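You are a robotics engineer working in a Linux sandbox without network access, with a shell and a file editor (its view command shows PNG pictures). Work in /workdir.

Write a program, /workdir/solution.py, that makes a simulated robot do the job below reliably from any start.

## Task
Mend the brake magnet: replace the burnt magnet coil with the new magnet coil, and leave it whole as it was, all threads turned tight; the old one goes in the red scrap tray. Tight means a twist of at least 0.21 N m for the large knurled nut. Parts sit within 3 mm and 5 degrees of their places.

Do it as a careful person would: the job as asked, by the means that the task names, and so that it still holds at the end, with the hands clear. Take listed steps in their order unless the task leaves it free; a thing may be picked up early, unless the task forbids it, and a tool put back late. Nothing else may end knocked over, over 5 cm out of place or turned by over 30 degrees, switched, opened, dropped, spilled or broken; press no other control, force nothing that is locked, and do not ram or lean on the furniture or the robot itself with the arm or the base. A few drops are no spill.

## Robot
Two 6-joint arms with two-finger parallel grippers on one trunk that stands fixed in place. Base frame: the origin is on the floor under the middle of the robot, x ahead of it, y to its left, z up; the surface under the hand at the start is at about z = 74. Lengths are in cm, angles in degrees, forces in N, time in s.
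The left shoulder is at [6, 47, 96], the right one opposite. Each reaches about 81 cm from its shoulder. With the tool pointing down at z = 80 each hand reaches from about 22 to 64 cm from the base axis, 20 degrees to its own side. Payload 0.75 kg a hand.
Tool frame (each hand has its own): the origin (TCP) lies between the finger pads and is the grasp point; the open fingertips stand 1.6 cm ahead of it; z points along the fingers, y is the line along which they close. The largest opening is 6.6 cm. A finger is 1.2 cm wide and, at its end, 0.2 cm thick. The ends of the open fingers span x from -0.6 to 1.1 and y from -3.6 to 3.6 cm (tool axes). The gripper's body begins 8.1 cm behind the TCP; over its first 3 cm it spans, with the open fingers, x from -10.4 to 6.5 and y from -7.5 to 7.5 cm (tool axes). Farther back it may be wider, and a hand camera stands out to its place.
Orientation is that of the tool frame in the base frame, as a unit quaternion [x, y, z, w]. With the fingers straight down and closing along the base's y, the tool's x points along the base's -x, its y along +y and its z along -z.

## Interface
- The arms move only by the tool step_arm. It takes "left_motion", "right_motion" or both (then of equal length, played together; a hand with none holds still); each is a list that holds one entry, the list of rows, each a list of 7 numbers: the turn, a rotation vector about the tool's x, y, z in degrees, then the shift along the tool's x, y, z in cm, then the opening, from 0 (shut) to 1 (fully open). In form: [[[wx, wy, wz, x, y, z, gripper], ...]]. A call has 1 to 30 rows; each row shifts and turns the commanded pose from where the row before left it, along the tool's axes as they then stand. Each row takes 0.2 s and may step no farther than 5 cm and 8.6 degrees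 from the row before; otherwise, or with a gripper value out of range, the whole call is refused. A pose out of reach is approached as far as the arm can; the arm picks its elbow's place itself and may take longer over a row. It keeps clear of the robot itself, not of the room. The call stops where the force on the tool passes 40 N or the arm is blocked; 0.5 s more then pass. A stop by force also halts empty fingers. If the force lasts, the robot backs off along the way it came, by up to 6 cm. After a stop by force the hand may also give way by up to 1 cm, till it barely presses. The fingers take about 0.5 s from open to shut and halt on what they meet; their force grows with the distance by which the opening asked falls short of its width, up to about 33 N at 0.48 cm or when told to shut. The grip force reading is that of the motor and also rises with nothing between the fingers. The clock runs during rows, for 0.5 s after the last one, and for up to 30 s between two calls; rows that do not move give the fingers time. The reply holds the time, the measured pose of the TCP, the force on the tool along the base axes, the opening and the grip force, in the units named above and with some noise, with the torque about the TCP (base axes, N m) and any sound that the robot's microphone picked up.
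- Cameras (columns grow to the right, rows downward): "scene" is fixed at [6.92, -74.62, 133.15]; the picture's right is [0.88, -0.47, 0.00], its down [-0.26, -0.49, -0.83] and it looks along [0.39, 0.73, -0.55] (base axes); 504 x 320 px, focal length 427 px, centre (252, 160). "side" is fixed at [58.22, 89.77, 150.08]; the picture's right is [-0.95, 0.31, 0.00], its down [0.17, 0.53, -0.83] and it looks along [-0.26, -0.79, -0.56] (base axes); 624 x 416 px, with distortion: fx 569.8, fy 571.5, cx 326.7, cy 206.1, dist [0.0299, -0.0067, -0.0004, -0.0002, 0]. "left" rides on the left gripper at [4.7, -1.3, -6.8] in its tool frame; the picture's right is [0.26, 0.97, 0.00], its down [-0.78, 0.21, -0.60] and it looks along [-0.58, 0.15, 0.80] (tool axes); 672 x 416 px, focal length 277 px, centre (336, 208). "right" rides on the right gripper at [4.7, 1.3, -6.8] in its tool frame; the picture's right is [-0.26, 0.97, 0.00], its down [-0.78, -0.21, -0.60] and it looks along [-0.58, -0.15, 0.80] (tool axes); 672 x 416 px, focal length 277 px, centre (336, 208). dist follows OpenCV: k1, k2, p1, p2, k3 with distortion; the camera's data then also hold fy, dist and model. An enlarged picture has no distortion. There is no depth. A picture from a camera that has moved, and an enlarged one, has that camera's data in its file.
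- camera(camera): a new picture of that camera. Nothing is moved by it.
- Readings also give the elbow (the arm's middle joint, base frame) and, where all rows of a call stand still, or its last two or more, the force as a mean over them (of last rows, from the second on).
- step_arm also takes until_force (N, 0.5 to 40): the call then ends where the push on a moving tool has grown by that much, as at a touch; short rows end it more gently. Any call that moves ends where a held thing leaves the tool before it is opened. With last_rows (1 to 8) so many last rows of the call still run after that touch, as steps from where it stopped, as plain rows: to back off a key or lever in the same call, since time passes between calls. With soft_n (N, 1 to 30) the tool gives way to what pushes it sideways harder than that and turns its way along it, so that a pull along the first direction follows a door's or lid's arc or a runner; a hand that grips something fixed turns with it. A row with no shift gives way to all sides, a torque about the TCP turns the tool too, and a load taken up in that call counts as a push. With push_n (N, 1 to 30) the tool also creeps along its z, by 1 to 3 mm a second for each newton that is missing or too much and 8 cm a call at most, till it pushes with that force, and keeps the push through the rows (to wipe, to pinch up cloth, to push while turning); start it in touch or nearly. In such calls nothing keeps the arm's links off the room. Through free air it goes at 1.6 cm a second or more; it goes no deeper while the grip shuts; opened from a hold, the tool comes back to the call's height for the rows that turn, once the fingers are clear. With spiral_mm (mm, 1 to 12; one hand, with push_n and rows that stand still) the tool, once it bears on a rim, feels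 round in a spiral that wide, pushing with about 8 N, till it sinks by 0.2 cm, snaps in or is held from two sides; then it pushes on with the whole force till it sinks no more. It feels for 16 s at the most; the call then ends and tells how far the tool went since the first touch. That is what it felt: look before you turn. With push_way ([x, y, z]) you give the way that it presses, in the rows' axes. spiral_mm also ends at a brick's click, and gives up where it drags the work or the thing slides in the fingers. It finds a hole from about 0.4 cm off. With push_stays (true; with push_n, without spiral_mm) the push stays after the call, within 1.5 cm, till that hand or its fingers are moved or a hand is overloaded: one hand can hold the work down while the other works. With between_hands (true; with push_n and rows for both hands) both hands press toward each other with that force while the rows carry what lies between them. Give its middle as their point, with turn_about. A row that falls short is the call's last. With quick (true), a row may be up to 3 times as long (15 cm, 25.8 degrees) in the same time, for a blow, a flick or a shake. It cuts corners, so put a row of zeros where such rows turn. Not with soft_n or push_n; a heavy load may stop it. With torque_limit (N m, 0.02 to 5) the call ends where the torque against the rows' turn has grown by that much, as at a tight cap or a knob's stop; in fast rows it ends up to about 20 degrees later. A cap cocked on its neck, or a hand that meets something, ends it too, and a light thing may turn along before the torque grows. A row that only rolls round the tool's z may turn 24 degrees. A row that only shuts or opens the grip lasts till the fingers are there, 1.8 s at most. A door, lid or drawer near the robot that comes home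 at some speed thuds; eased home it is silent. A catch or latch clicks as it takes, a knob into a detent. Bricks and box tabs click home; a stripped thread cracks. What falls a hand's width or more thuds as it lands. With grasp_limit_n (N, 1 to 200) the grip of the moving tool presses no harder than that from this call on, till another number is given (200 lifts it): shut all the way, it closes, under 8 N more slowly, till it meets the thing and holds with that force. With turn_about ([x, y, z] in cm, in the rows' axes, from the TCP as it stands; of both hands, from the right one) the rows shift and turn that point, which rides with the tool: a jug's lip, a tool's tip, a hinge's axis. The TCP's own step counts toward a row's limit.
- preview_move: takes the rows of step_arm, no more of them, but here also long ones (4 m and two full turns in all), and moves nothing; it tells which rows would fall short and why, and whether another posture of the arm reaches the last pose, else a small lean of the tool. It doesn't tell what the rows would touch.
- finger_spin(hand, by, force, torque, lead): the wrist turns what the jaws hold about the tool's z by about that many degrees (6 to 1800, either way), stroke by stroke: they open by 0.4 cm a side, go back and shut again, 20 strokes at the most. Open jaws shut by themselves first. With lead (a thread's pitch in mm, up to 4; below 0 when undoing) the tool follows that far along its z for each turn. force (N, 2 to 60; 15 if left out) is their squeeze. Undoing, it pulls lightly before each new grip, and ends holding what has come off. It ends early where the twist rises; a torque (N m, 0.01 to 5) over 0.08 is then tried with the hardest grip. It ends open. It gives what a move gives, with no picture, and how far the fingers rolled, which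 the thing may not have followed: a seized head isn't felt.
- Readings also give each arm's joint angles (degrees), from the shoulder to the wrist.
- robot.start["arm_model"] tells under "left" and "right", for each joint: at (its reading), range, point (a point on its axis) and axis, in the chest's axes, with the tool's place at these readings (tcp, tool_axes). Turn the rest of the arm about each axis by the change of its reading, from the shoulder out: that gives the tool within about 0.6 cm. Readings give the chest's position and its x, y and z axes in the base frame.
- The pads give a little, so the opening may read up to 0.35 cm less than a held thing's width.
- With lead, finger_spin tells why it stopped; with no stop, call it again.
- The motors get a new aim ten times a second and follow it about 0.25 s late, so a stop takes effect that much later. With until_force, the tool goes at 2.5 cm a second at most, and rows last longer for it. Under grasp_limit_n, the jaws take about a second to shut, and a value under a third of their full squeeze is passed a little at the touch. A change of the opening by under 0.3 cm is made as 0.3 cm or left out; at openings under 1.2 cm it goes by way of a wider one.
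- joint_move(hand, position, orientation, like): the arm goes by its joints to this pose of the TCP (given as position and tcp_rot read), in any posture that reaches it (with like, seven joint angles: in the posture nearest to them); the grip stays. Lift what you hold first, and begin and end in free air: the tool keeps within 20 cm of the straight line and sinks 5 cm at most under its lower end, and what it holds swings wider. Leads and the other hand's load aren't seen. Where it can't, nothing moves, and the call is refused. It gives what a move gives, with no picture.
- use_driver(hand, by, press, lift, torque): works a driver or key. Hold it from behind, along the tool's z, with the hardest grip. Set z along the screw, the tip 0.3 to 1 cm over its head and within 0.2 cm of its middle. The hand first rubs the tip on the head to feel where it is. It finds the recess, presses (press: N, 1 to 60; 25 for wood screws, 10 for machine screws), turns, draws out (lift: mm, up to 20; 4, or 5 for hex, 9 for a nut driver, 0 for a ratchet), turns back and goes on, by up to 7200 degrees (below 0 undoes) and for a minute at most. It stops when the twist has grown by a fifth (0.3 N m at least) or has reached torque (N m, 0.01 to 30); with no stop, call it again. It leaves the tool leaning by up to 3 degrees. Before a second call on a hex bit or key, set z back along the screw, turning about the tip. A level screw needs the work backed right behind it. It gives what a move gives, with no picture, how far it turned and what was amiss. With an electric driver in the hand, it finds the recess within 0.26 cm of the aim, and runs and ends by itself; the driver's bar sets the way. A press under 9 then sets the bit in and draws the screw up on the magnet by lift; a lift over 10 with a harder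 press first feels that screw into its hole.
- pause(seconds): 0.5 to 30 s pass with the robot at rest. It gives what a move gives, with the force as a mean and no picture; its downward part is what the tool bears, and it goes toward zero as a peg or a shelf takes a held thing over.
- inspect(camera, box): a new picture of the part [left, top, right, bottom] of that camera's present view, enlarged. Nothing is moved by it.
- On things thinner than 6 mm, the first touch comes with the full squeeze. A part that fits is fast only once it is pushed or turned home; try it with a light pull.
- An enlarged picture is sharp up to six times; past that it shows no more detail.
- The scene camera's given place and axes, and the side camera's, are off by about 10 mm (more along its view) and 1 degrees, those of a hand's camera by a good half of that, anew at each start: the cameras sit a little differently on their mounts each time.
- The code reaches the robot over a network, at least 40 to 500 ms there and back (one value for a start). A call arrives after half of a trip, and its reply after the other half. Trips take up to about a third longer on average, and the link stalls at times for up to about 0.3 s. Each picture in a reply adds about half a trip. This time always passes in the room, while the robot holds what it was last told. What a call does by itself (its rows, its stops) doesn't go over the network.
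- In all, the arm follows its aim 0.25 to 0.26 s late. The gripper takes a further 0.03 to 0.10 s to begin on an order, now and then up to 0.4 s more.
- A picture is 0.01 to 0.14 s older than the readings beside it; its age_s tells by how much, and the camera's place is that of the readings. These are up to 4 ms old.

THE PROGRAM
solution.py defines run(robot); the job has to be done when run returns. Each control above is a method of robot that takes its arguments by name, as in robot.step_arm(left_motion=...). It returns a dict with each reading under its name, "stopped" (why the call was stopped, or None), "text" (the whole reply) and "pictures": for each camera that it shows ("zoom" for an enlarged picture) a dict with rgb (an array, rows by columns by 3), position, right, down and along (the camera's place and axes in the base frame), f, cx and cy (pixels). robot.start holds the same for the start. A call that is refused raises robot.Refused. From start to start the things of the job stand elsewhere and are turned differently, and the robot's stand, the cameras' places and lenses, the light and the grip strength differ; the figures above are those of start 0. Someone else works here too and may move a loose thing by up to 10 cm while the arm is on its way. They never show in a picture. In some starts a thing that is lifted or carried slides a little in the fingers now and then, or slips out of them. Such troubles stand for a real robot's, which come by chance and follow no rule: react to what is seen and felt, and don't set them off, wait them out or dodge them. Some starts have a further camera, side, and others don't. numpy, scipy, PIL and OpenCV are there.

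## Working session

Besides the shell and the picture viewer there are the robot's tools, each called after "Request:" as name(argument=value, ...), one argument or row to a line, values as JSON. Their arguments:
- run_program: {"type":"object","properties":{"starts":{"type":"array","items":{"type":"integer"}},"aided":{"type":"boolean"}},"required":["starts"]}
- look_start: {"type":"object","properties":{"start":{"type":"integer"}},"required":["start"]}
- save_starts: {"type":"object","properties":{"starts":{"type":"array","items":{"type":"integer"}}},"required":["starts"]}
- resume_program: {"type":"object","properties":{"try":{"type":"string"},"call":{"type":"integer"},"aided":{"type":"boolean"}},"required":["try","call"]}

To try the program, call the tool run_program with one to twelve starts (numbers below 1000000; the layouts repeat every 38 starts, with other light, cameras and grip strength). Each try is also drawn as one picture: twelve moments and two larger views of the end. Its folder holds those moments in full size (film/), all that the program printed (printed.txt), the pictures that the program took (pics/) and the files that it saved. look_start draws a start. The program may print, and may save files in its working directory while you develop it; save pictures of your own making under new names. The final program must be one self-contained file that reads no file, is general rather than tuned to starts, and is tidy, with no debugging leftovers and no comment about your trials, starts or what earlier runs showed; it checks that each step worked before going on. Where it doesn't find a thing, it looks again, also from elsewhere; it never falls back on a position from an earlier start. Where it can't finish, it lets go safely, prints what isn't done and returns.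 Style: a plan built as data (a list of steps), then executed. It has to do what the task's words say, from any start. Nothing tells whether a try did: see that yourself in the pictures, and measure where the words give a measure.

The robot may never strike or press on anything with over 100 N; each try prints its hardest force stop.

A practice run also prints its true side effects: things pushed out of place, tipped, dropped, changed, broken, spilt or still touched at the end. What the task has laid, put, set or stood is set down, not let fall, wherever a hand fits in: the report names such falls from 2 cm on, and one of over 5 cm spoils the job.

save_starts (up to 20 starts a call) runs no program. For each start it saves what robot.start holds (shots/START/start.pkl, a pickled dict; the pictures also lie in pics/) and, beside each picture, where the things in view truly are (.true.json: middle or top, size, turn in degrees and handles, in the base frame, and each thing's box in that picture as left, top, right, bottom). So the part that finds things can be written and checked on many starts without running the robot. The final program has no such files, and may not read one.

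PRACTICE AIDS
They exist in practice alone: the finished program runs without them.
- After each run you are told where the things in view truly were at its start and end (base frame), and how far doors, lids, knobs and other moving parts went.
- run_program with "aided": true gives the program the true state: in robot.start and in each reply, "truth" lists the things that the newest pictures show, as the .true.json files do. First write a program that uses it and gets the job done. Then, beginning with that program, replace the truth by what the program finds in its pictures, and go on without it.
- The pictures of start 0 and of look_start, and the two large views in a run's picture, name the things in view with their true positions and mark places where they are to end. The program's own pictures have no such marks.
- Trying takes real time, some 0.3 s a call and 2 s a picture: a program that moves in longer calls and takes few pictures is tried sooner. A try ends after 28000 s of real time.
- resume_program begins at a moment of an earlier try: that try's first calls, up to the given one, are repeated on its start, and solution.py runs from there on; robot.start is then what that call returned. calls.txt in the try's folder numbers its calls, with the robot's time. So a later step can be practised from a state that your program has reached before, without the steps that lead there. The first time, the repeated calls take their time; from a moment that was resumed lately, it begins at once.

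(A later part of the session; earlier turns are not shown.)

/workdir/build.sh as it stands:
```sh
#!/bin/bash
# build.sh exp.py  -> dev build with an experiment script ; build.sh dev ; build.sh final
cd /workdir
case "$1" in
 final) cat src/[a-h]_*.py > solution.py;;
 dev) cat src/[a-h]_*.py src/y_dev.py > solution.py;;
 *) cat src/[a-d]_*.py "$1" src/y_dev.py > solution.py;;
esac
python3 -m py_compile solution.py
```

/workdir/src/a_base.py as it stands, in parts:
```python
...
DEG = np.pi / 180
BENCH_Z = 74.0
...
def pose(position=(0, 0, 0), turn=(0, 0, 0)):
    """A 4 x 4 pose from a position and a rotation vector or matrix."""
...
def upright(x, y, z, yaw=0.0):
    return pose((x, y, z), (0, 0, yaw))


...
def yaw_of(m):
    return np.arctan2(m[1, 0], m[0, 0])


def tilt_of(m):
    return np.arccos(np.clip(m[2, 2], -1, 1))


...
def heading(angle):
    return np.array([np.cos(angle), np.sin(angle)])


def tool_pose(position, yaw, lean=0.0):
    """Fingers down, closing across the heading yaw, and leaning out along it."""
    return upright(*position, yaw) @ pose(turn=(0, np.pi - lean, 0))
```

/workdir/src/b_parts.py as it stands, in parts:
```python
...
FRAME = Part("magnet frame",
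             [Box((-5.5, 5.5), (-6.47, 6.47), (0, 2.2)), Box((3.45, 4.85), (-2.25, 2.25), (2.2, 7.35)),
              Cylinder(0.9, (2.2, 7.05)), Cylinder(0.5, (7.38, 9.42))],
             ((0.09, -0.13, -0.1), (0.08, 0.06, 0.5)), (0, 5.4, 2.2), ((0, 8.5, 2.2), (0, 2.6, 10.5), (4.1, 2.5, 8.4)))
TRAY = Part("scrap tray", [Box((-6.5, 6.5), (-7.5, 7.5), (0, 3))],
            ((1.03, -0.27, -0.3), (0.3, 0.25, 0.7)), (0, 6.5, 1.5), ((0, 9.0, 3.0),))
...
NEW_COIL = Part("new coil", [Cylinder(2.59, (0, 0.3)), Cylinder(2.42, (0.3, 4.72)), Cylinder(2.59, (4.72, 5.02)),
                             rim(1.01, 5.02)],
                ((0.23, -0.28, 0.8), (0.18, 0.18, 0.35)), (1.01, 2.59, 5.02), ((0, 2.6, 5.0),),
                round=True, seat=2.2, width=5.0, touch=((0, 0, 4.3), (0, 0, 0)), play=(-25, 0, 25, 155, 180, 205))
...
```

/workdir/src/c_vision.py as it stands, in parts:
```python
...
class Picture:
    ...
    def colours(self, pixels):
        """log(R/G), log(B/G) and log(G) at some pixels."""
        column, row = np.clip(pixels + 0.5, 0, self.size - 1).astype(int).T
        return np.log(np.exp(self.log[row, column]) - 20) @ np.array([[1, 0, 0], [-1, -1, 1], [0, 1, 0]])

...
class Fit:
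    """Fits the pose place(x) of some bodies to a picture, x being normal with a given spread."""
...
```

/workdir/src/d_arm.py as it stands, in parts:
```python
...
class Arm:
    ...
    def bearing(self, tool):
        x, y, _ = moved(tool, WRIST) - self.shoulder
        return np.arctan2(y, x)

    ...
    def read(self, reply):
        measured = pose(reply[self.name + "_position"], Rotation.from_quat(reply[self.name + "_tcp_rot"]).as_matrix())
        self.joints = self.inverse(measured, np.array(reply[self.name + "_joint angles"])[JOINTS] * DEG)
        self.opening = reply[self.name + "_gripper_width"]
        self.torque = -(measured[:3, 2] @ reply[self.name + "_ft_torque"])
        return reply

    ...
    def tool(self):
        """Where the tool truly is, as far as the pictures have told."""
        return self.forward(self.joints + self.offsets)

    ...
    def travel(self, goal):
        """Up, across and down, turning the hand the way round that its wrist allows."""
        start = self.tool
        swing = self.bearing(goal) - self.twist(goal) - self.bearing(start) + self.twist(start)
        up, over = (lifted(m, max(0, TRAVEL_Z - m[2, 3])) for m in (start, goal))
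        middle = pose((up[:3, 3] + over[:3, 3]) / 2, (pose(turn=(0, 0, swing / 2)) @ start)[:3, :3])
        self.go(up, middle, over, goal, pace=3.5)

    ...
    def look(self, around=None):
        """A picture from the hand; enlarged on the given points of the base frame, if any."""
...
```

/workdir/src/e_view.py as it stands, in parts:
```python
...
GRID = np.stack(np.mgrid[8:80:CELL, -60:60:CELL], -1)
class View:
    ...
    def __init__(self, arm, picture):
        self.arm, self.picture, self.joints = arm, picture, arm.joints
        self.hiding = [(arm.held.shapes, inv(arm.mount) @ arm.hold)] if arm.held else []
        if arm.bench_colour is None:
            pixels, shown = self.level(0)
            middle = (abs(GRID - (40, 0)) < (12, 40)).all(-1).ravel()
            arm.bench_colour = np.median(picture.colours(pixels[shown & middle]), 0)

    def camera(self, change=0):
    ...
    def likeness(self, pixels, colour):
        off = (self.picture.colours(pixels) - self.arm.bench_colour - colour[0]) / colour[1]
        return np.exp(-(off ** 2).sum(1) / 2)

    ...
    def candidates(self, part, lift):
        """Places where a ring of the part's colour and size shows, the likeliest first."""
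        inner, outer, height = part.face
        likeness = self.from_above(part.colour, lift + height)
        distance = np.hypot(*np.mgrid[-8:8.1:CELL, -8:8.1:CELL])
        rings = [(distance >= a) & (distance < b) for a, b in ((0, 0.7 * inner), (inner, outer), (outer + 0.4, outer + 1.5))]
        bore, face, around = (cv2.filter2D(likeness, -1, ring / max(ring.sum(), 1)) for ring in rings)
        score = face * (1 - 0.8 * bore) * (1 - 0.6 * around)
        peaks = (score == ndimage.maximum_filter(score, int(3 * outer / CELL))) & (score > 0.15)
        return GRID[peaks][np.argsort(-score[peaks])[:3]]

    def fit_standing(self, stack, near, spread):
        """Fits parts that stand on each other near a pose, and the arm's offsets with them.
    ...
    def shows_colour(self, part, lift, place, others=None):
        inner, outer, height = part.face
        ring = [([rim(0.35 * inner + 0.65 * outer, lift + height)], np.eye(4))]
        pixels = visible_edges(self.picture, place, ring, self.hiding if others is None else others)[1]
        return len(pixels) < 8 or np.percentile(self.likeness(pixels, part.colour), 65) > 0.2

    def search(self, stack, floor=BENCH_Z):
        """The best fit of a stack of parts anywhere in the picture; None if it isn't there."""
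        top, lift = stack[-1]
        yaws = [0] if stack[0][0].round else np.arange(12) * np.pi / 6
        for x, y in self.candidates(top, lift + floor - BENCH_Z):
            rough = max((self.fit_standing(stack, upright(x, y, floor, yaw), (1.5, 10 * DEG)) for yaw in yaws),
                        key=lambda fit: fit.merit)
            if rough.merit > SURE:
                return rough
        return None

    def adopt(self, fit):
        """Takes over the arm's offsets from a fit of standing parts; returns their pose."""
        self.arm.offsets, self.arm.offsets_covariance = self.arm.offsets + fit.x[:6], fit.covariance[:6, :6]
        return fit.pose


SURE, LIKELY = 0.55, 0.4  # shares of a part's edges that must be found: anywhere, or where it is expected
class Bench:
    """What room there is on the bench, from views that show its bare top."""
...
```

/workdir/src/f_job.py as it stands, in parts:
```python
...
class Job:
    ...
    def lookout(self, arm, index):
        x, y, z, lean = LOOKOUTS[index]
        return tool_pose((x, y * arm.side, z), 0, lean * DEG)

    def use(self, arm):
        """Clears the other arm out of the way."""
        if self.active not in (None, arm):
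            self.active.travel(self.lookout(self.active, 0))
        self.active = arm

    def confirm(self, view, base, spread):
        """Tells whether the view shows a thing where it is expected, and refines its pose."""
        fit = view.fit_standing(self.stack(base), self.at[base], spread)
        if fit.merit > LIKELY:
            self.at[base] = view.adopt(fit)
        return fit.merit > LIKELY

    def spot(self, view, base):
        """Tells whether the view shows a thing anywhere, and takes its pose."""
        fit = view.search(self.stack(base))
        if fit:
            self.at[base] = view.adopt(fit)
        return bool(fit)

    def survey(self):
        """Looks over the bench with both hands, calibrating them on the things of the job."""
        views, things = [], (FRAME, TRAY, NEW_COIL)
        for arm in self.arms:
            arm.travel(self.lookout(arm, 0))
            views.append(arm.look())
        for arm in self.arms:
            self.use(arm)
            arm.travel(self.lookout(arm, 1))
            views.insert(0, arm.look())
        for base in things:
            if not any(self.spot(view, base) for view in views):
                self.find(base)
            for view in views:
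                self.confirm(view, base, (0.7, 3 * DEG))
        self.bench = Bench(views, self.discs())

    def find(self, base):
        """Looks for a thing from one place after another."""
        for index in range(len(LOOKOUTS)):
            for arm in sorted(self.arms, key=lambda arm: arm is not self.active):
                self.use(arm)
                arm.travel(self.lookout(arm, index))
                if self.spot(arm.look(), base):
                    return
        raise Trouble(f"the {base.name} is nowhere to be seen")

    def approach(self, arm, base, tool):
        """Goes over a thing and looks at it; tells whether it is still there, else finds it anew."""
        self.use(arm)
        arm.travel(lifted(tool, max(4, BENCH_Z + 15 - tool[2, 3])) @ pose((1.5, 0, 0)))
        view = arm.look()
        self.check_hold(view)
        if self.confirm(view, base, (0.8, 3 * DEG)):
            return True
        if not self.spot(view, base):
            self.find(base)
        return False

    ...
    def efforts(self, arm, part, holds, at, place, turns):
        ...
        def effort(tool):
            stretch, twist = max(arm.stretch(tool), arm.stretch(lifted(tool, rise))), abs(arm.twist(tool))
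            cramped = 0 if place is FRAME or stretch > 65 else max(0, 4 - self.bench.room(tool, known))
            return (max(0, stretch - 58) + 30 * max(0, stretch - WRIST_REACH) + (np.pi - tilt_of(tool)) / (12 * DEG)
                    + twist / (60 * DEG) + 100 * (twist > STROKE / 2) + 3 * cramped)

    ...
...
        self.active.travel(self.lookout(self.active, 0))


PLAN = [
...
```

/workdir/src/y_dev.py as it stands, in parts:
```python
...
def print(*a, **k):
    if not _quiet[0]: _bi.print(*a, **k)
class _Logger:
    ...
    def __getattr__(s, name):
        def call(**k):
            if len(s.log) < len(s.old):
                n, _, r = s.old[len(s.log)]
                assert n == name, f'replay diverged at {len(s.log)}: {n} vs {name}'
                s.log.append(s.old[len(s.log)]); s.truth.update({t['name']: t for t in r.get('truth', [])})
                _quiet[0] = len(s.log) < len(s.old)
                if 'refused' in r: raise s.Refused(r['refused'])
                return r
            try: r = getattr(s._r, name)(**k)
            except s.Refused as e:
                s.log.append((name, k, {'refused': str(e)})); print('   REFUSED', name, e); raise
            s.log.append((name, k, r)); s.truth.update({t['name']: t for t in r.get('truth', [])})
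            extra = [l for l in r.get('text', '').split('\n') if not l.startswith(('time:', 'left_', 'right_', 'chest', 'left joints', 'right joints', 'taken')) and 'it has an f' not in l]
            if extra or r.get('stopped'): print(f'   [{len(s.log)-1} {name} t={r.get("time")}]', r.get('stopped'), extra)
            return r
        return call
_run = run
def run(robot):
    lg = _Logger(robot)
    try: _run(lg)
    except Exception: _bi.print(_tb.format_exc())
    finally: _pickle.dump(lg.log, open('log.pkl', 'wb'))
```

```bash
    def unscrew(self, arm, hold):
        height = NUT.seat
        arm.roll(STROKE / 2 - arm.twist(arm.tool), NUT.width + 1.3)
        for _ in range(16):
            self.regrip(arm, height, STROKE / 2) if _ else arm.settle(tool_pose(moved(self.at[FRAME], (0, 0, height + 2.1)), yaw_of(arm.tool) + np.pi), 0.13)
            arm.roll(-STROKE, 0)
            self.tight = False
            if abs(arm.opening - NUT.width) > 0.6:
                raise Trouble("the nut is not in the fingers")
            height = min(height + PITCH * STROKE / (2 * np.pi), STUD_TOP)
            if height > NUT.seat + 0.5 and self.comes_off(arm):
                return
        raise Trouble("the nut does not come off")

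    def screw_on(self, arm, goal):
        """Starts the nut on its thread and turns it tight; tells False where the thread didn't take."""
        arm.go(lifted(goal, -0.35), pace=0.6, learn=False)
        arm.roll(STROKE, 0)
        if self.comes_off(arm):
            arm.roll(-STROKE, 0)
            return False
        height = STUD_TOP - 0.1
        for _ in range(16):
            height = max(height - PITCH * STROKE / (2 * np.pi), NUT.seat)
            self.regrip(arm, height - 0.05, -STROKE / 2)
            if arm.roll(STROKE - 60 * DEG * (height < NUT.seat + 0.1), 0, torque_limit=0.16):
                break
        for _ in range(12):
            if arm.twist(arm.tool) > STROKE / 2:
                self.regrip(arm, NUT.seat, 0)
            arm.roll(5 * DEG, 0)
            arm.play([STILL] * 4)
            print('twist', arm.torque)
            if arm.torque > TIGHT:
                self.tight = True
                return True
        raise Trouble("the nut does not get tight")

    # ------------------------------------------------------------ steps

    def move(self, part, place):
        for _ in range(6):
            arm, hold, turn, stop, spot = self.plan(part, place)
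            if self.take(arm, part, hold, turn):
                self.put(arm, part, stop, spot)
                if stop is place:
                    return
        raise Trouble(f"the {part.name} did not get to its place")

    def withdraw(self):
        self.active.travel(self.lookout(self.active, 0))


PLAN = [
    ("look over the bench", Job.survey),
    ("take off the nut", Job.move, NUT, BENCH),
    ("take off the yoke plate", Job.move, PLATE, BENCH),
    ("put the burnt coil in the scrap tray", Job.move, BURNT_COIL, TRAY),
    ("fit the new coil", Job.move, NEW_COIL, FRAME),
    ("refit the yoke plate", Job.move, PLATE, FRAME),
    ("screw the nut on tight", Job.move, NUT, FRAME),
    ("take the hands clear", Job.withdraw),
]


def run(robot):
    job = Job(robot)
    for index, (title, action, *arguments) in enumerate(PLAN):
        try:
            action(job, *arguments)
        except Trouble as trouble:
            print(f"Stopped, because {trouble}. Not done: " + "; ".join(step[0] for step in PLAN[index:]))
            return
        print("Done:", title)
EOF
cat > t12.py <<'EOF'
# offline: survey logic on the survey-only runs
from lib import *
from mont import mont
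import rp
class R: pass
ims=[]
for d in sorted(glob.glob('runs/011_*')):
    t0=time.time();log=load(d);r=R();r.start=log[0][2];T={}
    for e in log: T.update({t['name']:t for t in e[2].get('truth',[])})
    job=Job(r);A={a.name:a for a in job.arms};views=[]
    for n,k,rep in log[1:]:
        if n=='step_arm': [a.read(rep) for a in job.arms]
        else:
            a=A[k['camera']];a.robot=type('X',(),{'camera':staticmethod(lambda **k:rep)});views.append(a.look())
    out=d[-8:]
    for base,name in ((FRAME,'brake magnet frame'),(TRAY,'red scrap tray'),(NEW_COIL,'new magnet coil')):
        ok=any(job.spot(v,base) for v in views)
        if ok:
            c=[int(job.confirm(v,base,(.7,3*DEG))) for v in views]
            out+=f' | {c} {job.at[base][:2,3]-T[name]["centre"][:2]} {wrap(yaw_of(job.at[base])-(T[name]["yaw"]+90)*DEG)/DEG*(not base.round):.0f}'
        else: out+=' | MISSING'
    print(out,round(time.time()-t0))
    job.bench=b=Bench(views,job.discs())
    im=np.dstack([(b.inset>0)*90]*3).astype(np.uint8);im=cv2.resize(im,None,fx=3,fy=3,interpolation=0)
    px=lambda x,y:(int((y+60)*6),int((x-8)*6))
    for x,y,rr,h in b.clutter: cv2.circle(im,px(x,y),3,(min(255,100+int(h*8)),60,60),-1)
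    for x,y,rr,h in job.discs(): cv2.circle(im,px(x,y),int(rr*6),(0,200,255),1)
    try:
      for part,place in [s[2:] for s in PLAN[1:-1]]:
        for _ in range(3):
            arm,hold,turn,stop,spot=job.plan(part,place)
            tool=spun(job.pose_of(part),turn)@inv(hold);e,t=job.put_efforts(arm,part,[hold],stop,spot)
            goal=spun(spot if stop is BENCH else job.goal_at(part,stop),t[0]);t2=goal@inv(hold)
            print(f'   {part.name[:5]}>{getattr(stop,"name",stop)[:5]} {arm.name[0]} L{180-tilt_of(tool)/DEG:.0f} s{arm.stretch(tool):.0f}/{arm.stretch(t2):.0f} t{arm.twist(tool)/DEG:.0f}/{arm.twist(t2)/DEG:.0f} r{b.room(tool,job.discs(part,job.base_of(part))):.0f}/{b.room(t2,job.discs(part,stop)):.0f};',end='')
            if part in job.seated: job.seated.remove(part)
            job.at.pop(part,None)
            if stop is FRAME: job.seated.append(part)
            else: job.at[part]=goal;cv2.circle(im,px(*goal[:2,3]),int(part.discs[0][1]*6),(255,255,0),2)
            if stop is place: break
    except Exception as e: print(repr(e))
    print();cv2.putText(im,d[-7:],(5,20),0,.7,(255,255,255),2);ims.append(im)
mont(ims,3,'v/a.png',.75)
EOF
time python3 t12.py
```

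```text
1_start0 | [1, 1, 0, 1] [ 0.01  0.30] 0 | [1, 1, 1, 0] [ 0.15  0.96] 0 | [0, 1, 0, 1] [ 0.77  0.74] 0 10
   knurl>bench r L0 s53/42 t3/-18 r5/2;   yoke >bench r L0 s53/60 t62/-7 r3/2;   burnt>scrap l L10 s57/41 t-27/5 r4/4;   new c>magne r L0 s33/53 t-6/38 r5/3;   yoke >magne r L0 s60/53 t-7/62 r2/3;   knurl>magne r L0 s42/53 t-18/3 r2/5;
1_start1 | [1, 1, 1, 1] [-1.14  0.01] 0 | [1, 1, 1, 0] [-0.00  0.07] 178 | [0, 1, 0, 1] [-1.22 -0.27] 0 10
   knurl>bench r L0 s54/37 t-0/2 r7/4;   yoke >bench r L0 s55/56 t-30/19 r7/4;   burnt>scrap l L10 s57/38 t15/-5 r6/4;   new c>magne r L0 s41/54 t55/-5 r2/6;   yoke >magne r L0 s56/55 t19/-30 r4/7;   knurl>magne r L0 s37/54 t2/-0 r4/7;
_start11 | [0, 1, 1, 1] [ 0.11 -0.38] 1 | [1, 1, 1, 1] [ 0.44 -0.60] -180 | [1, 0, 1, 1] [ 0.12 -0.49] 0 31
   knurl>bench l L0 s60/34 t6/22 r6/5;   yoke >bench r L30 s56/36 t-1/-5 r6/5;   burnt>scrap l L10 s57/45 t59/5 r6/5;   new c>magne r L20 s53/58 t56/-1 r4/5;   yoke >magne r L30 s36/56 t-5/-1 r5/6;   knurl>magne l L0 s34/60 t22/6 r5/6;
_start17 | [0, 1, 1, 1] [ 0.48  0.28] 0 | [1, 0, 1, 0] [-0.40  1.33] -177 | [1, 1, 0, 1] [ 0.66  0.46] -0 34
   knurl>bench r L0 s60/42 t6/5 r5/4;   yoke >bench r L10 s58/47 t37/-93 r5/4;   burnt>scrap l L20 s58/34 t-43/9 r5/5;   new c>magne r L10 s41/56 t52/12 r3/5;   yoke >magne r L10 s47/58 t-93/37 r4/5;   knurl>magne r L0 s42/60 t5/6 r5/5;
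_start18 | [1, 1, 0, 1] [-0.46 -0.14] -0 | [1, 1, 1, 0] [ 1.18  1.06] 178 | [1, 1, 0, 0] [ 0.38 -0.11] -0 15
   knurl>bench r L0 s52/35 t2/7 r4/4;   yoke >bench r L0 s53/39 t46/64 r2/4;   burnt>scrap l L30 s59/32 t-37/-4 r5/5;   new c>magne r L20 s60/45 t63/25 r2/6;   yoke >magne r L0 s39/53 t64/46 r4/2;   knurl>magne r L0 s35/52 t7/2 r4/4;
1_start2 | [1, 1, 0, 0] [ 0.34 -0.28] 1 | [1, 1, 1, 0] [ 0.46 -0.36] -179 | [1, 1, 0, 1] [ 0.55 -0.68] 0 9
   knurl>bench r L0 s49/30 t-0/-13 r6/4;   yoke >bench r L0 s50/43 t43/72 r6/4;   burnt>scrap l L20 s58/33 t-50/-2 r3/5;   new c>magne r L0 s39/48 t64/20 r4/5;   yoke >magne r L0 s43/50 t72/43 r4/6;   knurl>magne r L0 s30/49 t2/-0 r5/6;
_start25 | [0, 1, 1, 1] [ 0.88  0.73] 3 | [0, 1, 0, 1] [ 0.23  1.33] 2 | [1, 0, 1, 1] [ 1.00  1.29] 0 24
   knurl>bench l L0 s57/39 t-5/44 r5/4;   yoke >bench l L0 s57/32 t-64/49 r3/5;   burnt>scrap l L0 s56/41 t-40/-6 r3/4;   new c>bench r L20 s56/51 t13/54 r3/5;   new c>magne l L0 s52/56 t-46/-40 r4/3;   yoke >magne l L0 s32/57 t49/-64 r5/3;   knurl>magne l L0 s39/57 t44/-5 r4/5;
_start34 | [1, 1, 1, 1] [-0.30  0.73] 1 | [1, 1, 1, 1] [-1.03  1.14] 1 | [0, 1, 1, 1] [-0.54  0.98] 0 16
   knurl>bench r L0 s48/40 t-1/-5 r7/4;   yoke >bench r L0 s49/32 t43/-12 r5/5;   burnt>bench r L0 s48/56 t19/65 r4/4;   burnt>scrap l L0 s49/51 t-61/2 r4/4;   new c>magne r L0 s57/48 t-126/19 r2/4;   yoke >magne r L0 s32/49 t-12/43 r5/5;   knurl>magne r L0 s40/48 t-5/-1 r4/7;
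_start35 | [0, 1, 1, 1] [ 0.19  0.49] 1 | [1, 1, 1, 1] [ 0.27  1.19] -179 | [0, 1, 0, 1] [ 1.07  0.40] -0 26
   knurl>bench r L0 s60/47 t-7/4 r7/4;   yoke >bench l L30 s56/27 t-16/10 r6/7;   burnt>scrap l L20 s59/46 t12/-5 r5/5;   new c>magne r L20 s45/57 t37/64 r2/4;   yoke >magne l L30 s27/56 t10/-16 r7/6;   knurl>magne r L0 s47/60 t4/-7 r4/7;
_start36 | [1, 1, 1, 1] [-0.98  0.56] 0 | [0, 1, 0, 1] [-0.26  0.94] -1 | [1, 0, 1, 1] [-1.07  0.25] 0 21
   knurl>bench l L0 s55/37 t-7/49 r4/4;   yoke >bench l L0 s56/57 t-51/39 r2/5;   burnt>scrap l L0 s55/39 t-27/-13 r3/4;   new c>magne r L30 s50/57 t19/30 r2/7;   yoke >magne l L0 s57/56 t39/-51 r5/2;   knurl>magne l L0 s37/55 t49/-7 r4/4;
1_start6 | [1, 1, 0, 1] [ 0.35 -0.49] 1 | [1, 1, 1, 1] [ 1.65 -0.99] 178 | [0, 1, 1, 1] [ 1.06 -1.70] 0 27
   knurl>bench r L0 s44/37 t3/-13 r7/4;   yoke >bench r L0 s45/47 t3/-130 r6/4;   burnt>bench r L0 s43/56 t3/47 r6/5;   burnt>scrap l L0 s52/48 t0/-1 r4/4;   new c>magne r L10 s56/40 t-9/4 r1/7;   yoke >magne r L0 s47/45 t-130/3 r4/6;   knurl>magne r L0 s37/44 t-13/3 r4/7;
1_start9 | [1, 0, 1, 1] [-0.27  0.13] -177 | [0, 1, 0, 1] [-1.96  1.32] 2 | [1, 1, 0, 0] [-1.19  1.31] -0 55
   knurl>bench r L0 s58/42 t4/-5 r5/4;   yoke >bench r L10 s54/44 t21/30 r5/4;   burnt>scrap l L20 s59/28 t-66/6 r7/4;   new c>magne r L30 s59/47 t5/-7 r4/6;   yoke >magne r L10 s44/54 t30/21 r4/5;   knurl>magne r L0 s42/58 t-5/4 r4/5;
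real	4m57.261s
user	7m5.959s
sys	0m3.333s
```

View /workdir/v/a.png

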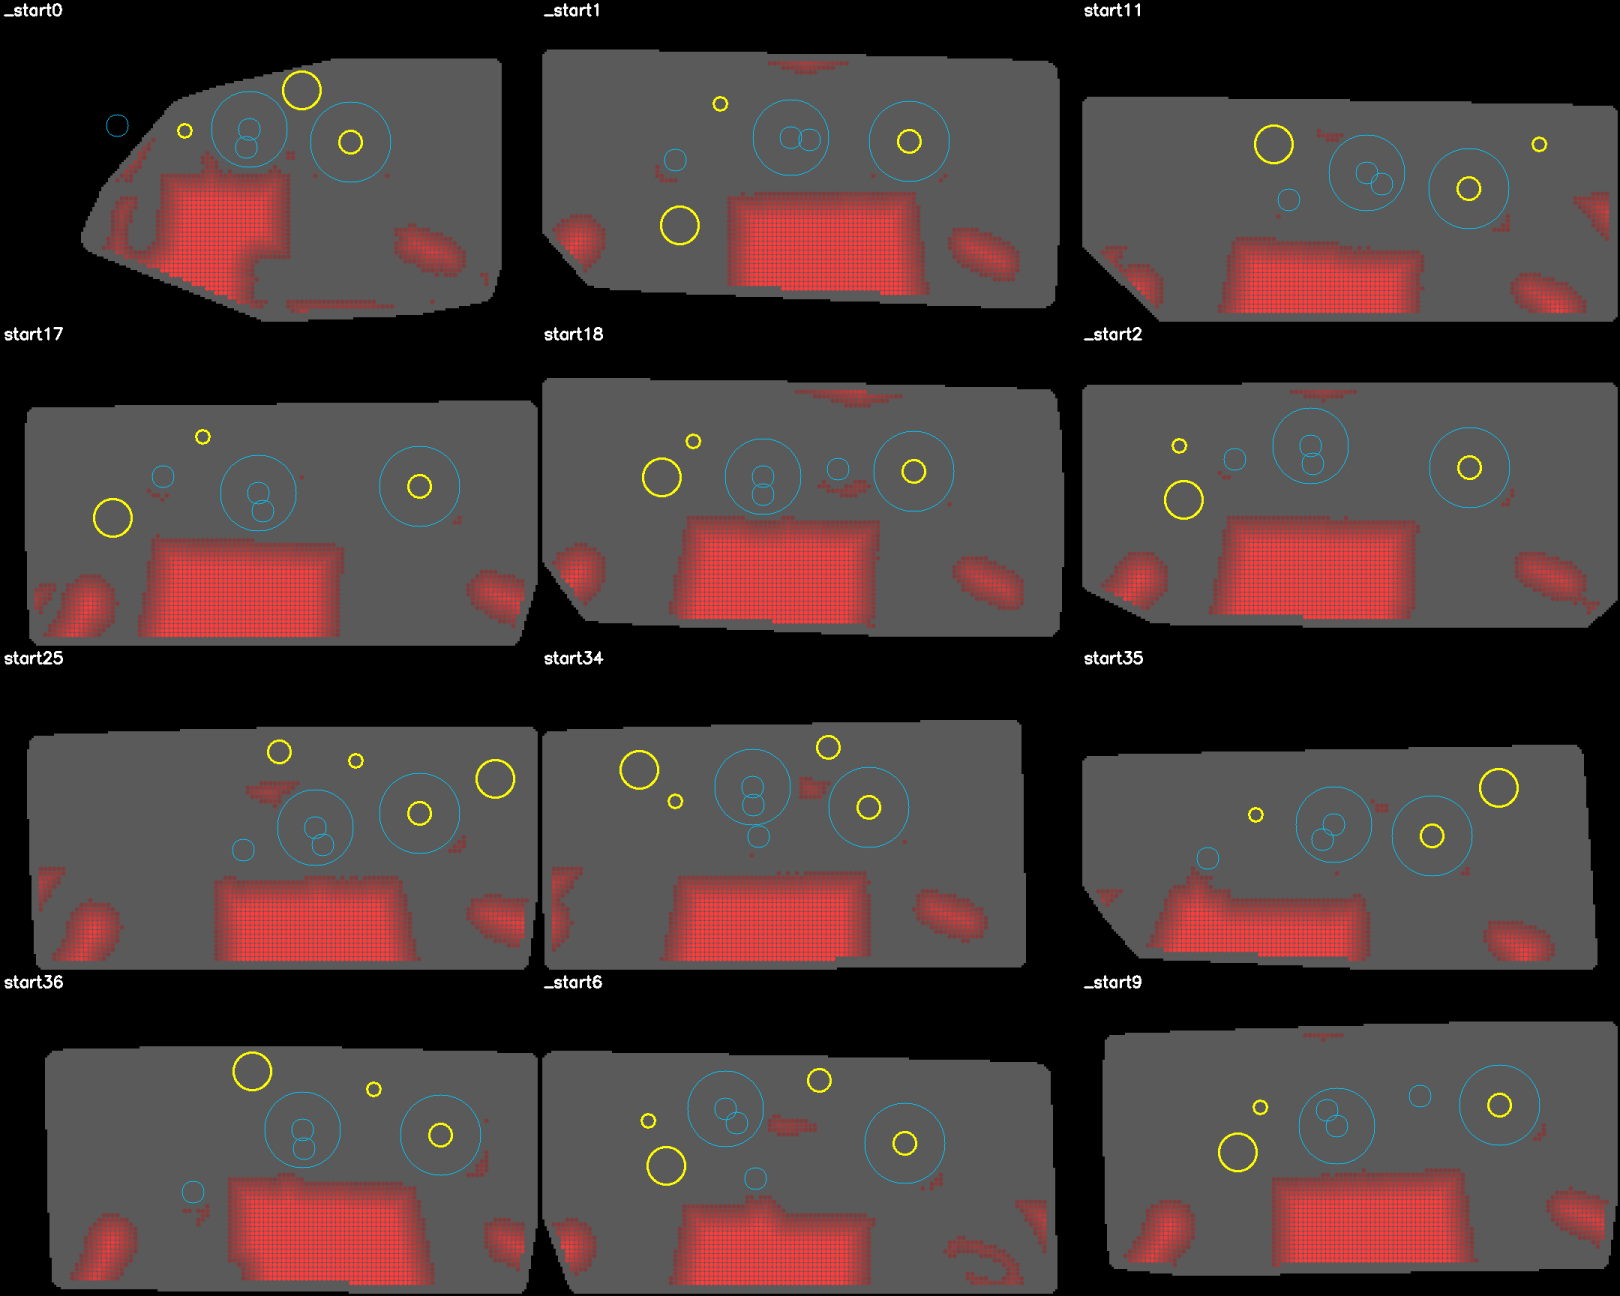

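```bash
cd /workdir && python3 - <<'EOF'
import re
s=open('src/e_view.py').read()
s=s.replace('''            middle = (abs(GRID - (40, 0)) < (12, 40)).all(-1).ravel()
            arm.bench_colour = np.median(picture.colours(pixels[shown & middle]), 0)
''','''            colours = picture.colours(pixels[shown & (abs(GRID - (40, 0)) < (14, 45)).all(-1).ravel()])
            blueness = colours[:, 1] - colours[:, 0]
            arm.bench_colour = np.median(colours[blueness > np.percentile(blueness, 90) - 0.15], 0)
''')
s=s.replace('''"""Places where a ring of the part's colour and size shows, the likeliest first."""''','''"""Places where a ring of the part's colour and size shows: (score, x and y)."""''')
s=s.replace("        return GRID[peaks][np.argsort(-score[peaks])[:3]]\n","        return zip(score[peaks], GRID[peaks])\n")
i=s.index('    def search(');j=s.index('    def adopt(')
s=s[:i]+'''    def search(self, stack, place):
        """The best fit of a stack of parts near a place, however it is turned."""
        yaws = [0] if stack[0][0].round else np.arange(12) * np.pi / 6
        return max((self.fit_standing(stack, upright(*place, BENCH_Z, yaw), (1.5, 10 * DEG)) for yaw in yaws),
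                   key=lambda fit: fit.merit)

'''+s[j:]
s=s.replace("self.likeness(pixels, part.colour), 65) > 0.2","self.likeness(pixels, part.colour), 65) > 0.15")
open('src/e_view.py','w').write(s)
s=open('src/f_job.py').read()
i=s.index('    def spot(');j=s.index('    def survey(')
s=s[:i]+'''    def spot(self, views, base):
        """Tells whether one of the views shows a thing anywhere, and takes its pose."""
        stack = self.stack(base)
        leads = [(score, view, place) for view in views for score, place in view.candidates(*stack[-1])]
        for _, view, place in sorted(leads, key=lambda lead: -lead[0])[:3]:
            fit = view.search(stack, place)
            if fit.merit > SURE:
                self.at[base] = view.adopt(fit)
                return True
        return False

'''+s[j:]
i=s.index('        views, things = [], (FRAME');j=s.index('        self.bench = Bench(')
s=s[:i]+'''        views = []
        for index in (0, 1):
            for arm in self.arms:
                self.use(arm)
                arm.travel(self.lookout(arm, index))
                views.append(arm.look())
        for base in (FRAME, TRAY, NEW_COIL):
            if not self.spot(views, base):
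                self.find(base)
            if base is FRAME:
                self.inspect_frame()
            for view in views[::-1]:
                self.confirm(view, base, (0.7, 3 * DEG))
'''+s[j:]
s=s.replace('''    def find(self, base):''','''    def inspect_frame(self):
        """Makes sure from close by how the frame is turned."""
        arm = min(self.arms, key=lambda arm: norm(arm.shoulder - self.at[FRAME][:3, 3]))
        yaw = arm.bearing(tool_pose(self.at[FRAME][:3, 3], 0))
        self.use(arm)
        arm.travel(tool_pose((*(self.at[FRAME][:2, 3] - 4 * heading(yaw)), BENCH_Z + 21), yaw))
        if not self.spot([arm.look()], FRAME):
            self.find(FRAME)

    def find(self, base):''')
s=s.replace("self.spot(arm.look(), base)","self.spot([arm.look()], base)").replace("self.spot(view, base):\n            self.find","self.spot([view], base):\n            self.find")
s=s.replace('''        if self.active not in (None, arm):
            self.active.travel(self.lookout(self.active, 0))
''','''        if self.active not in (None, arm):
            self.withdraw()
''')
s=s.replace('''        self.active.travel(self.lookout(self.active, 0))


PLAN''','''        rest = self.lookout(self.active, 0)
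        if norm(self.active.tool[:3, 3] - rest[:3, 3]) > 4:
            self.active.travel(rest)


PLAN''')
s=s.replace("(np.pi - tilt_of(tool)) / (12 * DEG)","((np.pi - tilt_of(tool)) / (12 * DEG)) ** 1.5")
open('src/f_job.py','w').write(s)
s=open('src/y_dev.py').read()
s=s.replace("_run = run\n",'''_L = [None]
_NAMES = {'magnet frame': 'brake magnet frame', 'scrap tray': 'red scrap tray', 'knurled nut': 'large knurled nut', 'yoke plate': 'yoke plate', 'new coil': 'new magnet coil', 'burnt coil': 'burnt magnet coil'}
def _now():
    lg = _L[0]; return f'{len(lg.log)-1}@{next((e[2]["time"] for e in lg.log[::-1] if "time" in e[2]), 0):.0f}'
def _hook(cls, name, text):
    f = getattr(cls, name, None)
    if f is None: return
    def g(*a, **k):
        try: r = f(*a, **k)
        except Trouble as e:
            if not getattr(e, 'said', 0): e.said = 1; print(_now(), '!!', name, e)
            raise
        t = text(r, *a)
        if t: print(_now(), name, t)
        return r
    setattr(cls, name, g)
def _rel(j, a):
    if not a.held: return ''
    m = inv(j.at[FRAME]) @ a.tool @ a.hold
    return f'rel {m[:3,3]} tilt {tilt_of(m)/DEG:.1f} yaw {yaw_of(m)/DEG:.1f}'
def _true(p):
    t = _L[0].truth.get(_NAMES[p.name]); return f'T{t["centre"]} {t["yaw"]} {t["tilt"]}' if t else ''
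if 'Job' in globals():
    _fit = [None]
    _solve = Fit.solve
    def _s(f): _fit[0] = f; return _solve(f)
    Fit.solve = _s
    _m = lambda: f'm{_fit[0].match:.2f}/{getattr(_fit[0], "merit", -1):.2f}/{_fit[0].points}'
    _hook(Job, 'confirm', lambda r, j, v, b, *a: f'{b.name} {v.arm.name[0]} {int(r)} {_m()} {j.at[b][:2,3]} {yaw_of(j.at[b])/DEG:.1f} {_true(b)}' if j.bench or not r else '')
    _hook(Job, 'spot', lambda r, j, v, b: f'{b.name} {r} ' + (f'{j.at[b][:2,3]} {yaw_of(j.at[b])/DEG:.1f} {_true(b)}' if r else ''))
    _hook(Job, 'check_hold', lambda r, j, v: v.arm.held and f'{_m()} {v.arm.hold[:3,3]} {_fit[0].x[:3]} {_fit[0].x[3:]/DEG} {_rel(j, v.arm)} {_true(v.arm.held)}')
    _hook(Job, 'plan', lambda r, j, p, pl: f'===== {p.name} > {getattr(r[3], "name", r[3])} {r[0].name} lean {180-tilt_of(r[1])/DEG:.0f} turn {r[2]/DEG:.0f} {"" if r[4] is None else r[4][:2,3]}')
    _hook(Job, 'lower', lambda r, j, a, g, *x: f'{r} to {(g@a.hold)[2,3]-74:.2f} {_rel(j, a)}')
    _hook(Job, 'check_seat', lambda r, j, a, p: f'{_m()} {_fit[0].x[:3]} {_fit[0].x[3:]/DEG} {_true(p)}')
    _hook(Job, 'comes_off', lambda r, j, a: f'{r} z {a.tool[2,3]:.2f}')
    _hook(Arm, 'settle', lambda r, a, g, w, *x: f'{w} miss {r}' if w <= .05 or norm(r[:2]) > w or abs(r[2]) > w + .08 else '')
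_run = run
''').replace("    lg = _Logger(robot)\n","    lg = _L[0] = _Logger(robot)\n")
s=s.replace("r.get('stopped'), extra)","r.get('stopped'), [e for e in extra if e != r.get('stopped')])")
open('src/y_dev.py','w').write(s)
EOF
./build.sh dev
```

```text
(no output)
```

Request:
run_program(
  starts=[3,35],
  aided=true,
)

```text
start 3: the program ran to its end; ended at 187 s after 87 calls; force stops 1, the hardest at 40 N; side effects: bm burnt is still touched; picture: runs/012_start3/film.png
truly, at the start (base frame, cm): brake magnet frame middle [37.0, -9.5, 78.7], turned -83.0 degrees; new magnet coil middle [43.4, -26.6, 76.5], turned -94.0 degrees; yoke plate middle [38.5, -9.3, 81.8], turned -83.0 degrees; large knurled nut middle [37.0, -9.5, 83.4], turned -83.0 degrees; burnt magnet coil middle [37.0, -9.5, 78.7], turned -83.0 degrees; scrap top [39.5, 17.0, 74.4], turned -90.0 degrees; red scrap tray middle [39.5, 17.0, 75.5], turned -90.0 degrees; leaflet middle [58.8, -7.5, 87.3], turned -89.0 degrees
truly, at the end (base frame, cm): brake magnet frame middle [36.9, -9.5, 78.7], turned -82.0 degrees; new magnet coil middle [43.4, -26.6, 76.5], turned -94.0 degrees; yoke plate middle [43.4, -39.9, 74.5], turned -88.0 degrees; large knurled nut middle [32.7, -34.0, 75.0], turned 45.0 degrees; burnt magnet coil middle [36.9, -9.5, 79.7], turned -92.0 degrees; scrap top [39.5, 17.0, 74.4], turned -90.0 degrees; leaflet middle [58.8, -7.5, 87.3], turned -89.0 degrees; red scrap tray middle [39.5, 17.0, 75.5], turned -90.0 degrees
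 confirm scrap tray r 0 m0.83/0.00/34 [ 40.19  17.13] -0.4 T[39.5, 17.0, 75.5] -90.0 0
11@26 spot new coil True [ 42.37 -26.29] -0.0 T[43.4, -26.6, 76.5] -94.0 0
11@26 confirm new coil l 0 m0.00/0.00/0 [ 43.58 -26.74] -0.0 T[43.4, -26.6, 76.5] -94.0 0
Done: look over the bench
11@26 plan ===== knurled nut > bench right lean 0 turn 45 [ 33. -34.]
13@42 confirm magnet frame r 1 m0.70/0.70/789 [36.88 -9.44] 5.0 T[37.0, -9.5, 78.7] -83.0 0
15@44 confirm magnet frame r 1 m0.68/0.68/626 [36.85 -9.45] 5.0 T[37.0, -9.5, 78.7] -83.0 0
30@84 comes_off False z 84.91
35@95 comes_off False z 85.09
39@105 comes_off False z 85.22
43@115 comes_off False z 85.42
47@125 comes_off True z 85.67
50@133 check_hold m0.61/0.61/76 [ 0.23 -0.    1.96] [-0.23 -0.    0.14] [-0.2  -0.58 -0.  ] rel [ -6.05 -24.19   3.84] tilt 1.2 yaw 24.8 T[32.8, -34.2, 78.8] 44.0 0
52@136 lower True to 0.00 rel [ -6.06 -24.01  -0.02] tilt 0.4 yaw 25.2
55@140 confirm knurled nut r 1 m0.64/0.64/105 [ 32.76 -33.89] 30.2 T[32.7, -34.0, 75.0] 45.0 0
Done: take off the nut
55@140 plan ===== yoke plate > bench right lean 0 turn 0 [ 42. -40.]
57@144 confirm magnet frame r 1 m0.79/0.79/593 [36.64 -9.36] 5.6 T[36.9, -9.5, 78.7] -82.0 0
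59@146 confirm magnet frame r 1 m0.78/0.78/471 [36.7  -9.35] 5.4 T[36.9, -9.5, 78.7] -82.0 0
65@153 settle 0.1 miss [ 0.06  0.08  0.1 ]
71@163 check_hold m0.74/0.74/173 [ 1.34  0.    1.99] [ 0.06  0.   -0.11] [ 0.08  0.54 -0.25] rel [  2.39 -30.8    3.25] tilt 0.8 yaw -6.0 T[43.4, -39.9, 77.7] -88.0 1
73@166 lower True to 0.00 rel [  2.47 -30.85   0.07] tilt 0.5 yaw -5.8
76@169 confirm yoke plate r 1 m0.75/0.75/190 [ 41.91 -39.79] -0.3 T[43.4, -39.9, 74.5] -88.0 0
Done: take off the yoke plate
76@169 plan ===== burnt coil > scrap tray left lean 30 turn -25 
79@177 confirm magnet frame l 1 m0.65/0.65/452 [37.49 -9.5 ] 7.8 T[36.9, -9.5, 78.7] -82.0 0
81@179 confirm magnet frame l 1 m0.54/0.54/378 [37.48 -9.5 ] 7.4 T[36.9, -9.5, 78.7] -82.0 0
   [87 step_arm t=187.2] stopped in row 9 (left hand): the force on the tool passed its limit at 40 N (the readings are from after the stop); the commanded pose is now the measured one ['stops so far: 1, the hardest at 40 N']
Stopped, because the left arm stopped in row 9 (left hand): the force on the tool passed its limit at 40 N (the readings are from after the stop); the commanded pose is now the measured one. Not done: put the burnt coil in the scrap tray; fit the new coil; refit the yoke plate; screw the nut on tight; take the hands clear

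start 35: the program ran to its end; ended at 77 s after 34 calls; force stops 0; side effects: none; picture: runs/012_start35/film.png
truly, at the start (base frame, cm): brake magnet frame middle [47.1, -4.1, 78.7], turned -128.0 degrees; new magnet coil middle [53.6, -32.0, 76.5], turned -70.0 degrees; yoke plate middle [48.3, -5.1, 81.8], turned -128.0 degrees; large knurled nut middle [47.1, -4.1, 83.4], turned -128.0 degrees; burnt magnet coil middle [47.1, -4.1, 78.7], turned -128.0 degrees; scrap top [49.5, 17.0, 74.4], turned -90.0 degrees; red scrap tray middle [49.5, 17.0, 75.5], turned -90.0 degrees; leaflet middle [70.3, -20.3, 87.3], turned -94.0 degrees
truly, at the end (base frame, cm): brake magnet frame middle [47.1, -4.1, 78.7], turned -128.0 degrees; new magnet coil middle [53.6, -32.0, 76.5], turned -70.0 degrees; yoke plate middle [48.3, -5.1, 81.8], turned -128.0 degrees; large knurled nut middle [47.1, -4.1, 83.5], turned 165.0 degrees; burnt magnet coil middle [47.1, -4.1, 78.7], turned -128.0 degrees; scrap top [49.5, 17.0, 74.4], turned -90.0 degrees; red scrap tray middle [49.5, 17.0, 75.5], turned -90.0 degrees; leaflet middle [70.3, -20.3, 87.3], turned -94.0 degrees
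9@16 spot magnet frame True [47.28 -3.87] -38.0 T[47.1, -4.1, 78.7] -128.0 0
11@32 spot magnet frame True [47.14 -3.71] -37.3 T[47.1, -4.1, 78.7] -128.0 0
11@32 confirm magnet frame l 0 m1.00/0.00/21 [47.53 -2.65] -37.2 T[47.1, -4.1, 78.7] -128.0 0
11@32 spot scrap tray True [ 49.54  18.21] 0.8 T[49.5, 17.0, 75.5] -90.0 0
11@32 spot new coil True [ 54.51 -31.27] -0.0 T[53.6, -32.0, 76.5] -70.0 0
11@32 confirm new coil l 0 m0.00/0.00/0 [ 54.4  -31.65] -0.0 T[53.6, -32.0, 76.5] -70.0 0
11@32 confirm new coil l 0 m0.00/0.00/0 [ 54.47 -31.27] -0.0 T[53.6, -32.0, 76.5] -70.0 0
Done: look over the bench
11@32 plan ===== knurled nut > bench right lean 0 turn 90 [ 45. -20.]
   [12 step_arm t=48.1] None ['right hand out of reach, approached as far as the arm can: row 3 (row 3: the arm is stretched; short by 0.7 cm and 1.0 degrees)']
13@48 confirm magnet frame r 1 m0.81/0.81/660 [46.98 -3.84] -37.4 T[47.1, -4.1, 78.7] -128.0 0
15@50 confirm magnet frame r 1 m0.62/0.62/614 [47.09 -3.73] -37.5 T[47.1, -4.1, 78.7] -128.0 0
21@57 settle 0.25 miss [-0.75 -0.8  -0.1 ]
28@65 settle 0.13 miss [-0.31 -0.36  0.23]
34@77 settle 0.13 miss [-0.33 -0.3  -0.45]
Stopped, because the fingers do not get round the nut. Not done: take off the nut; take off the yoke plate; put the burnt coil in the scrap tray; fit the new coil; refit the yoke plate; screw the nut on tight; take the hands clear
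```

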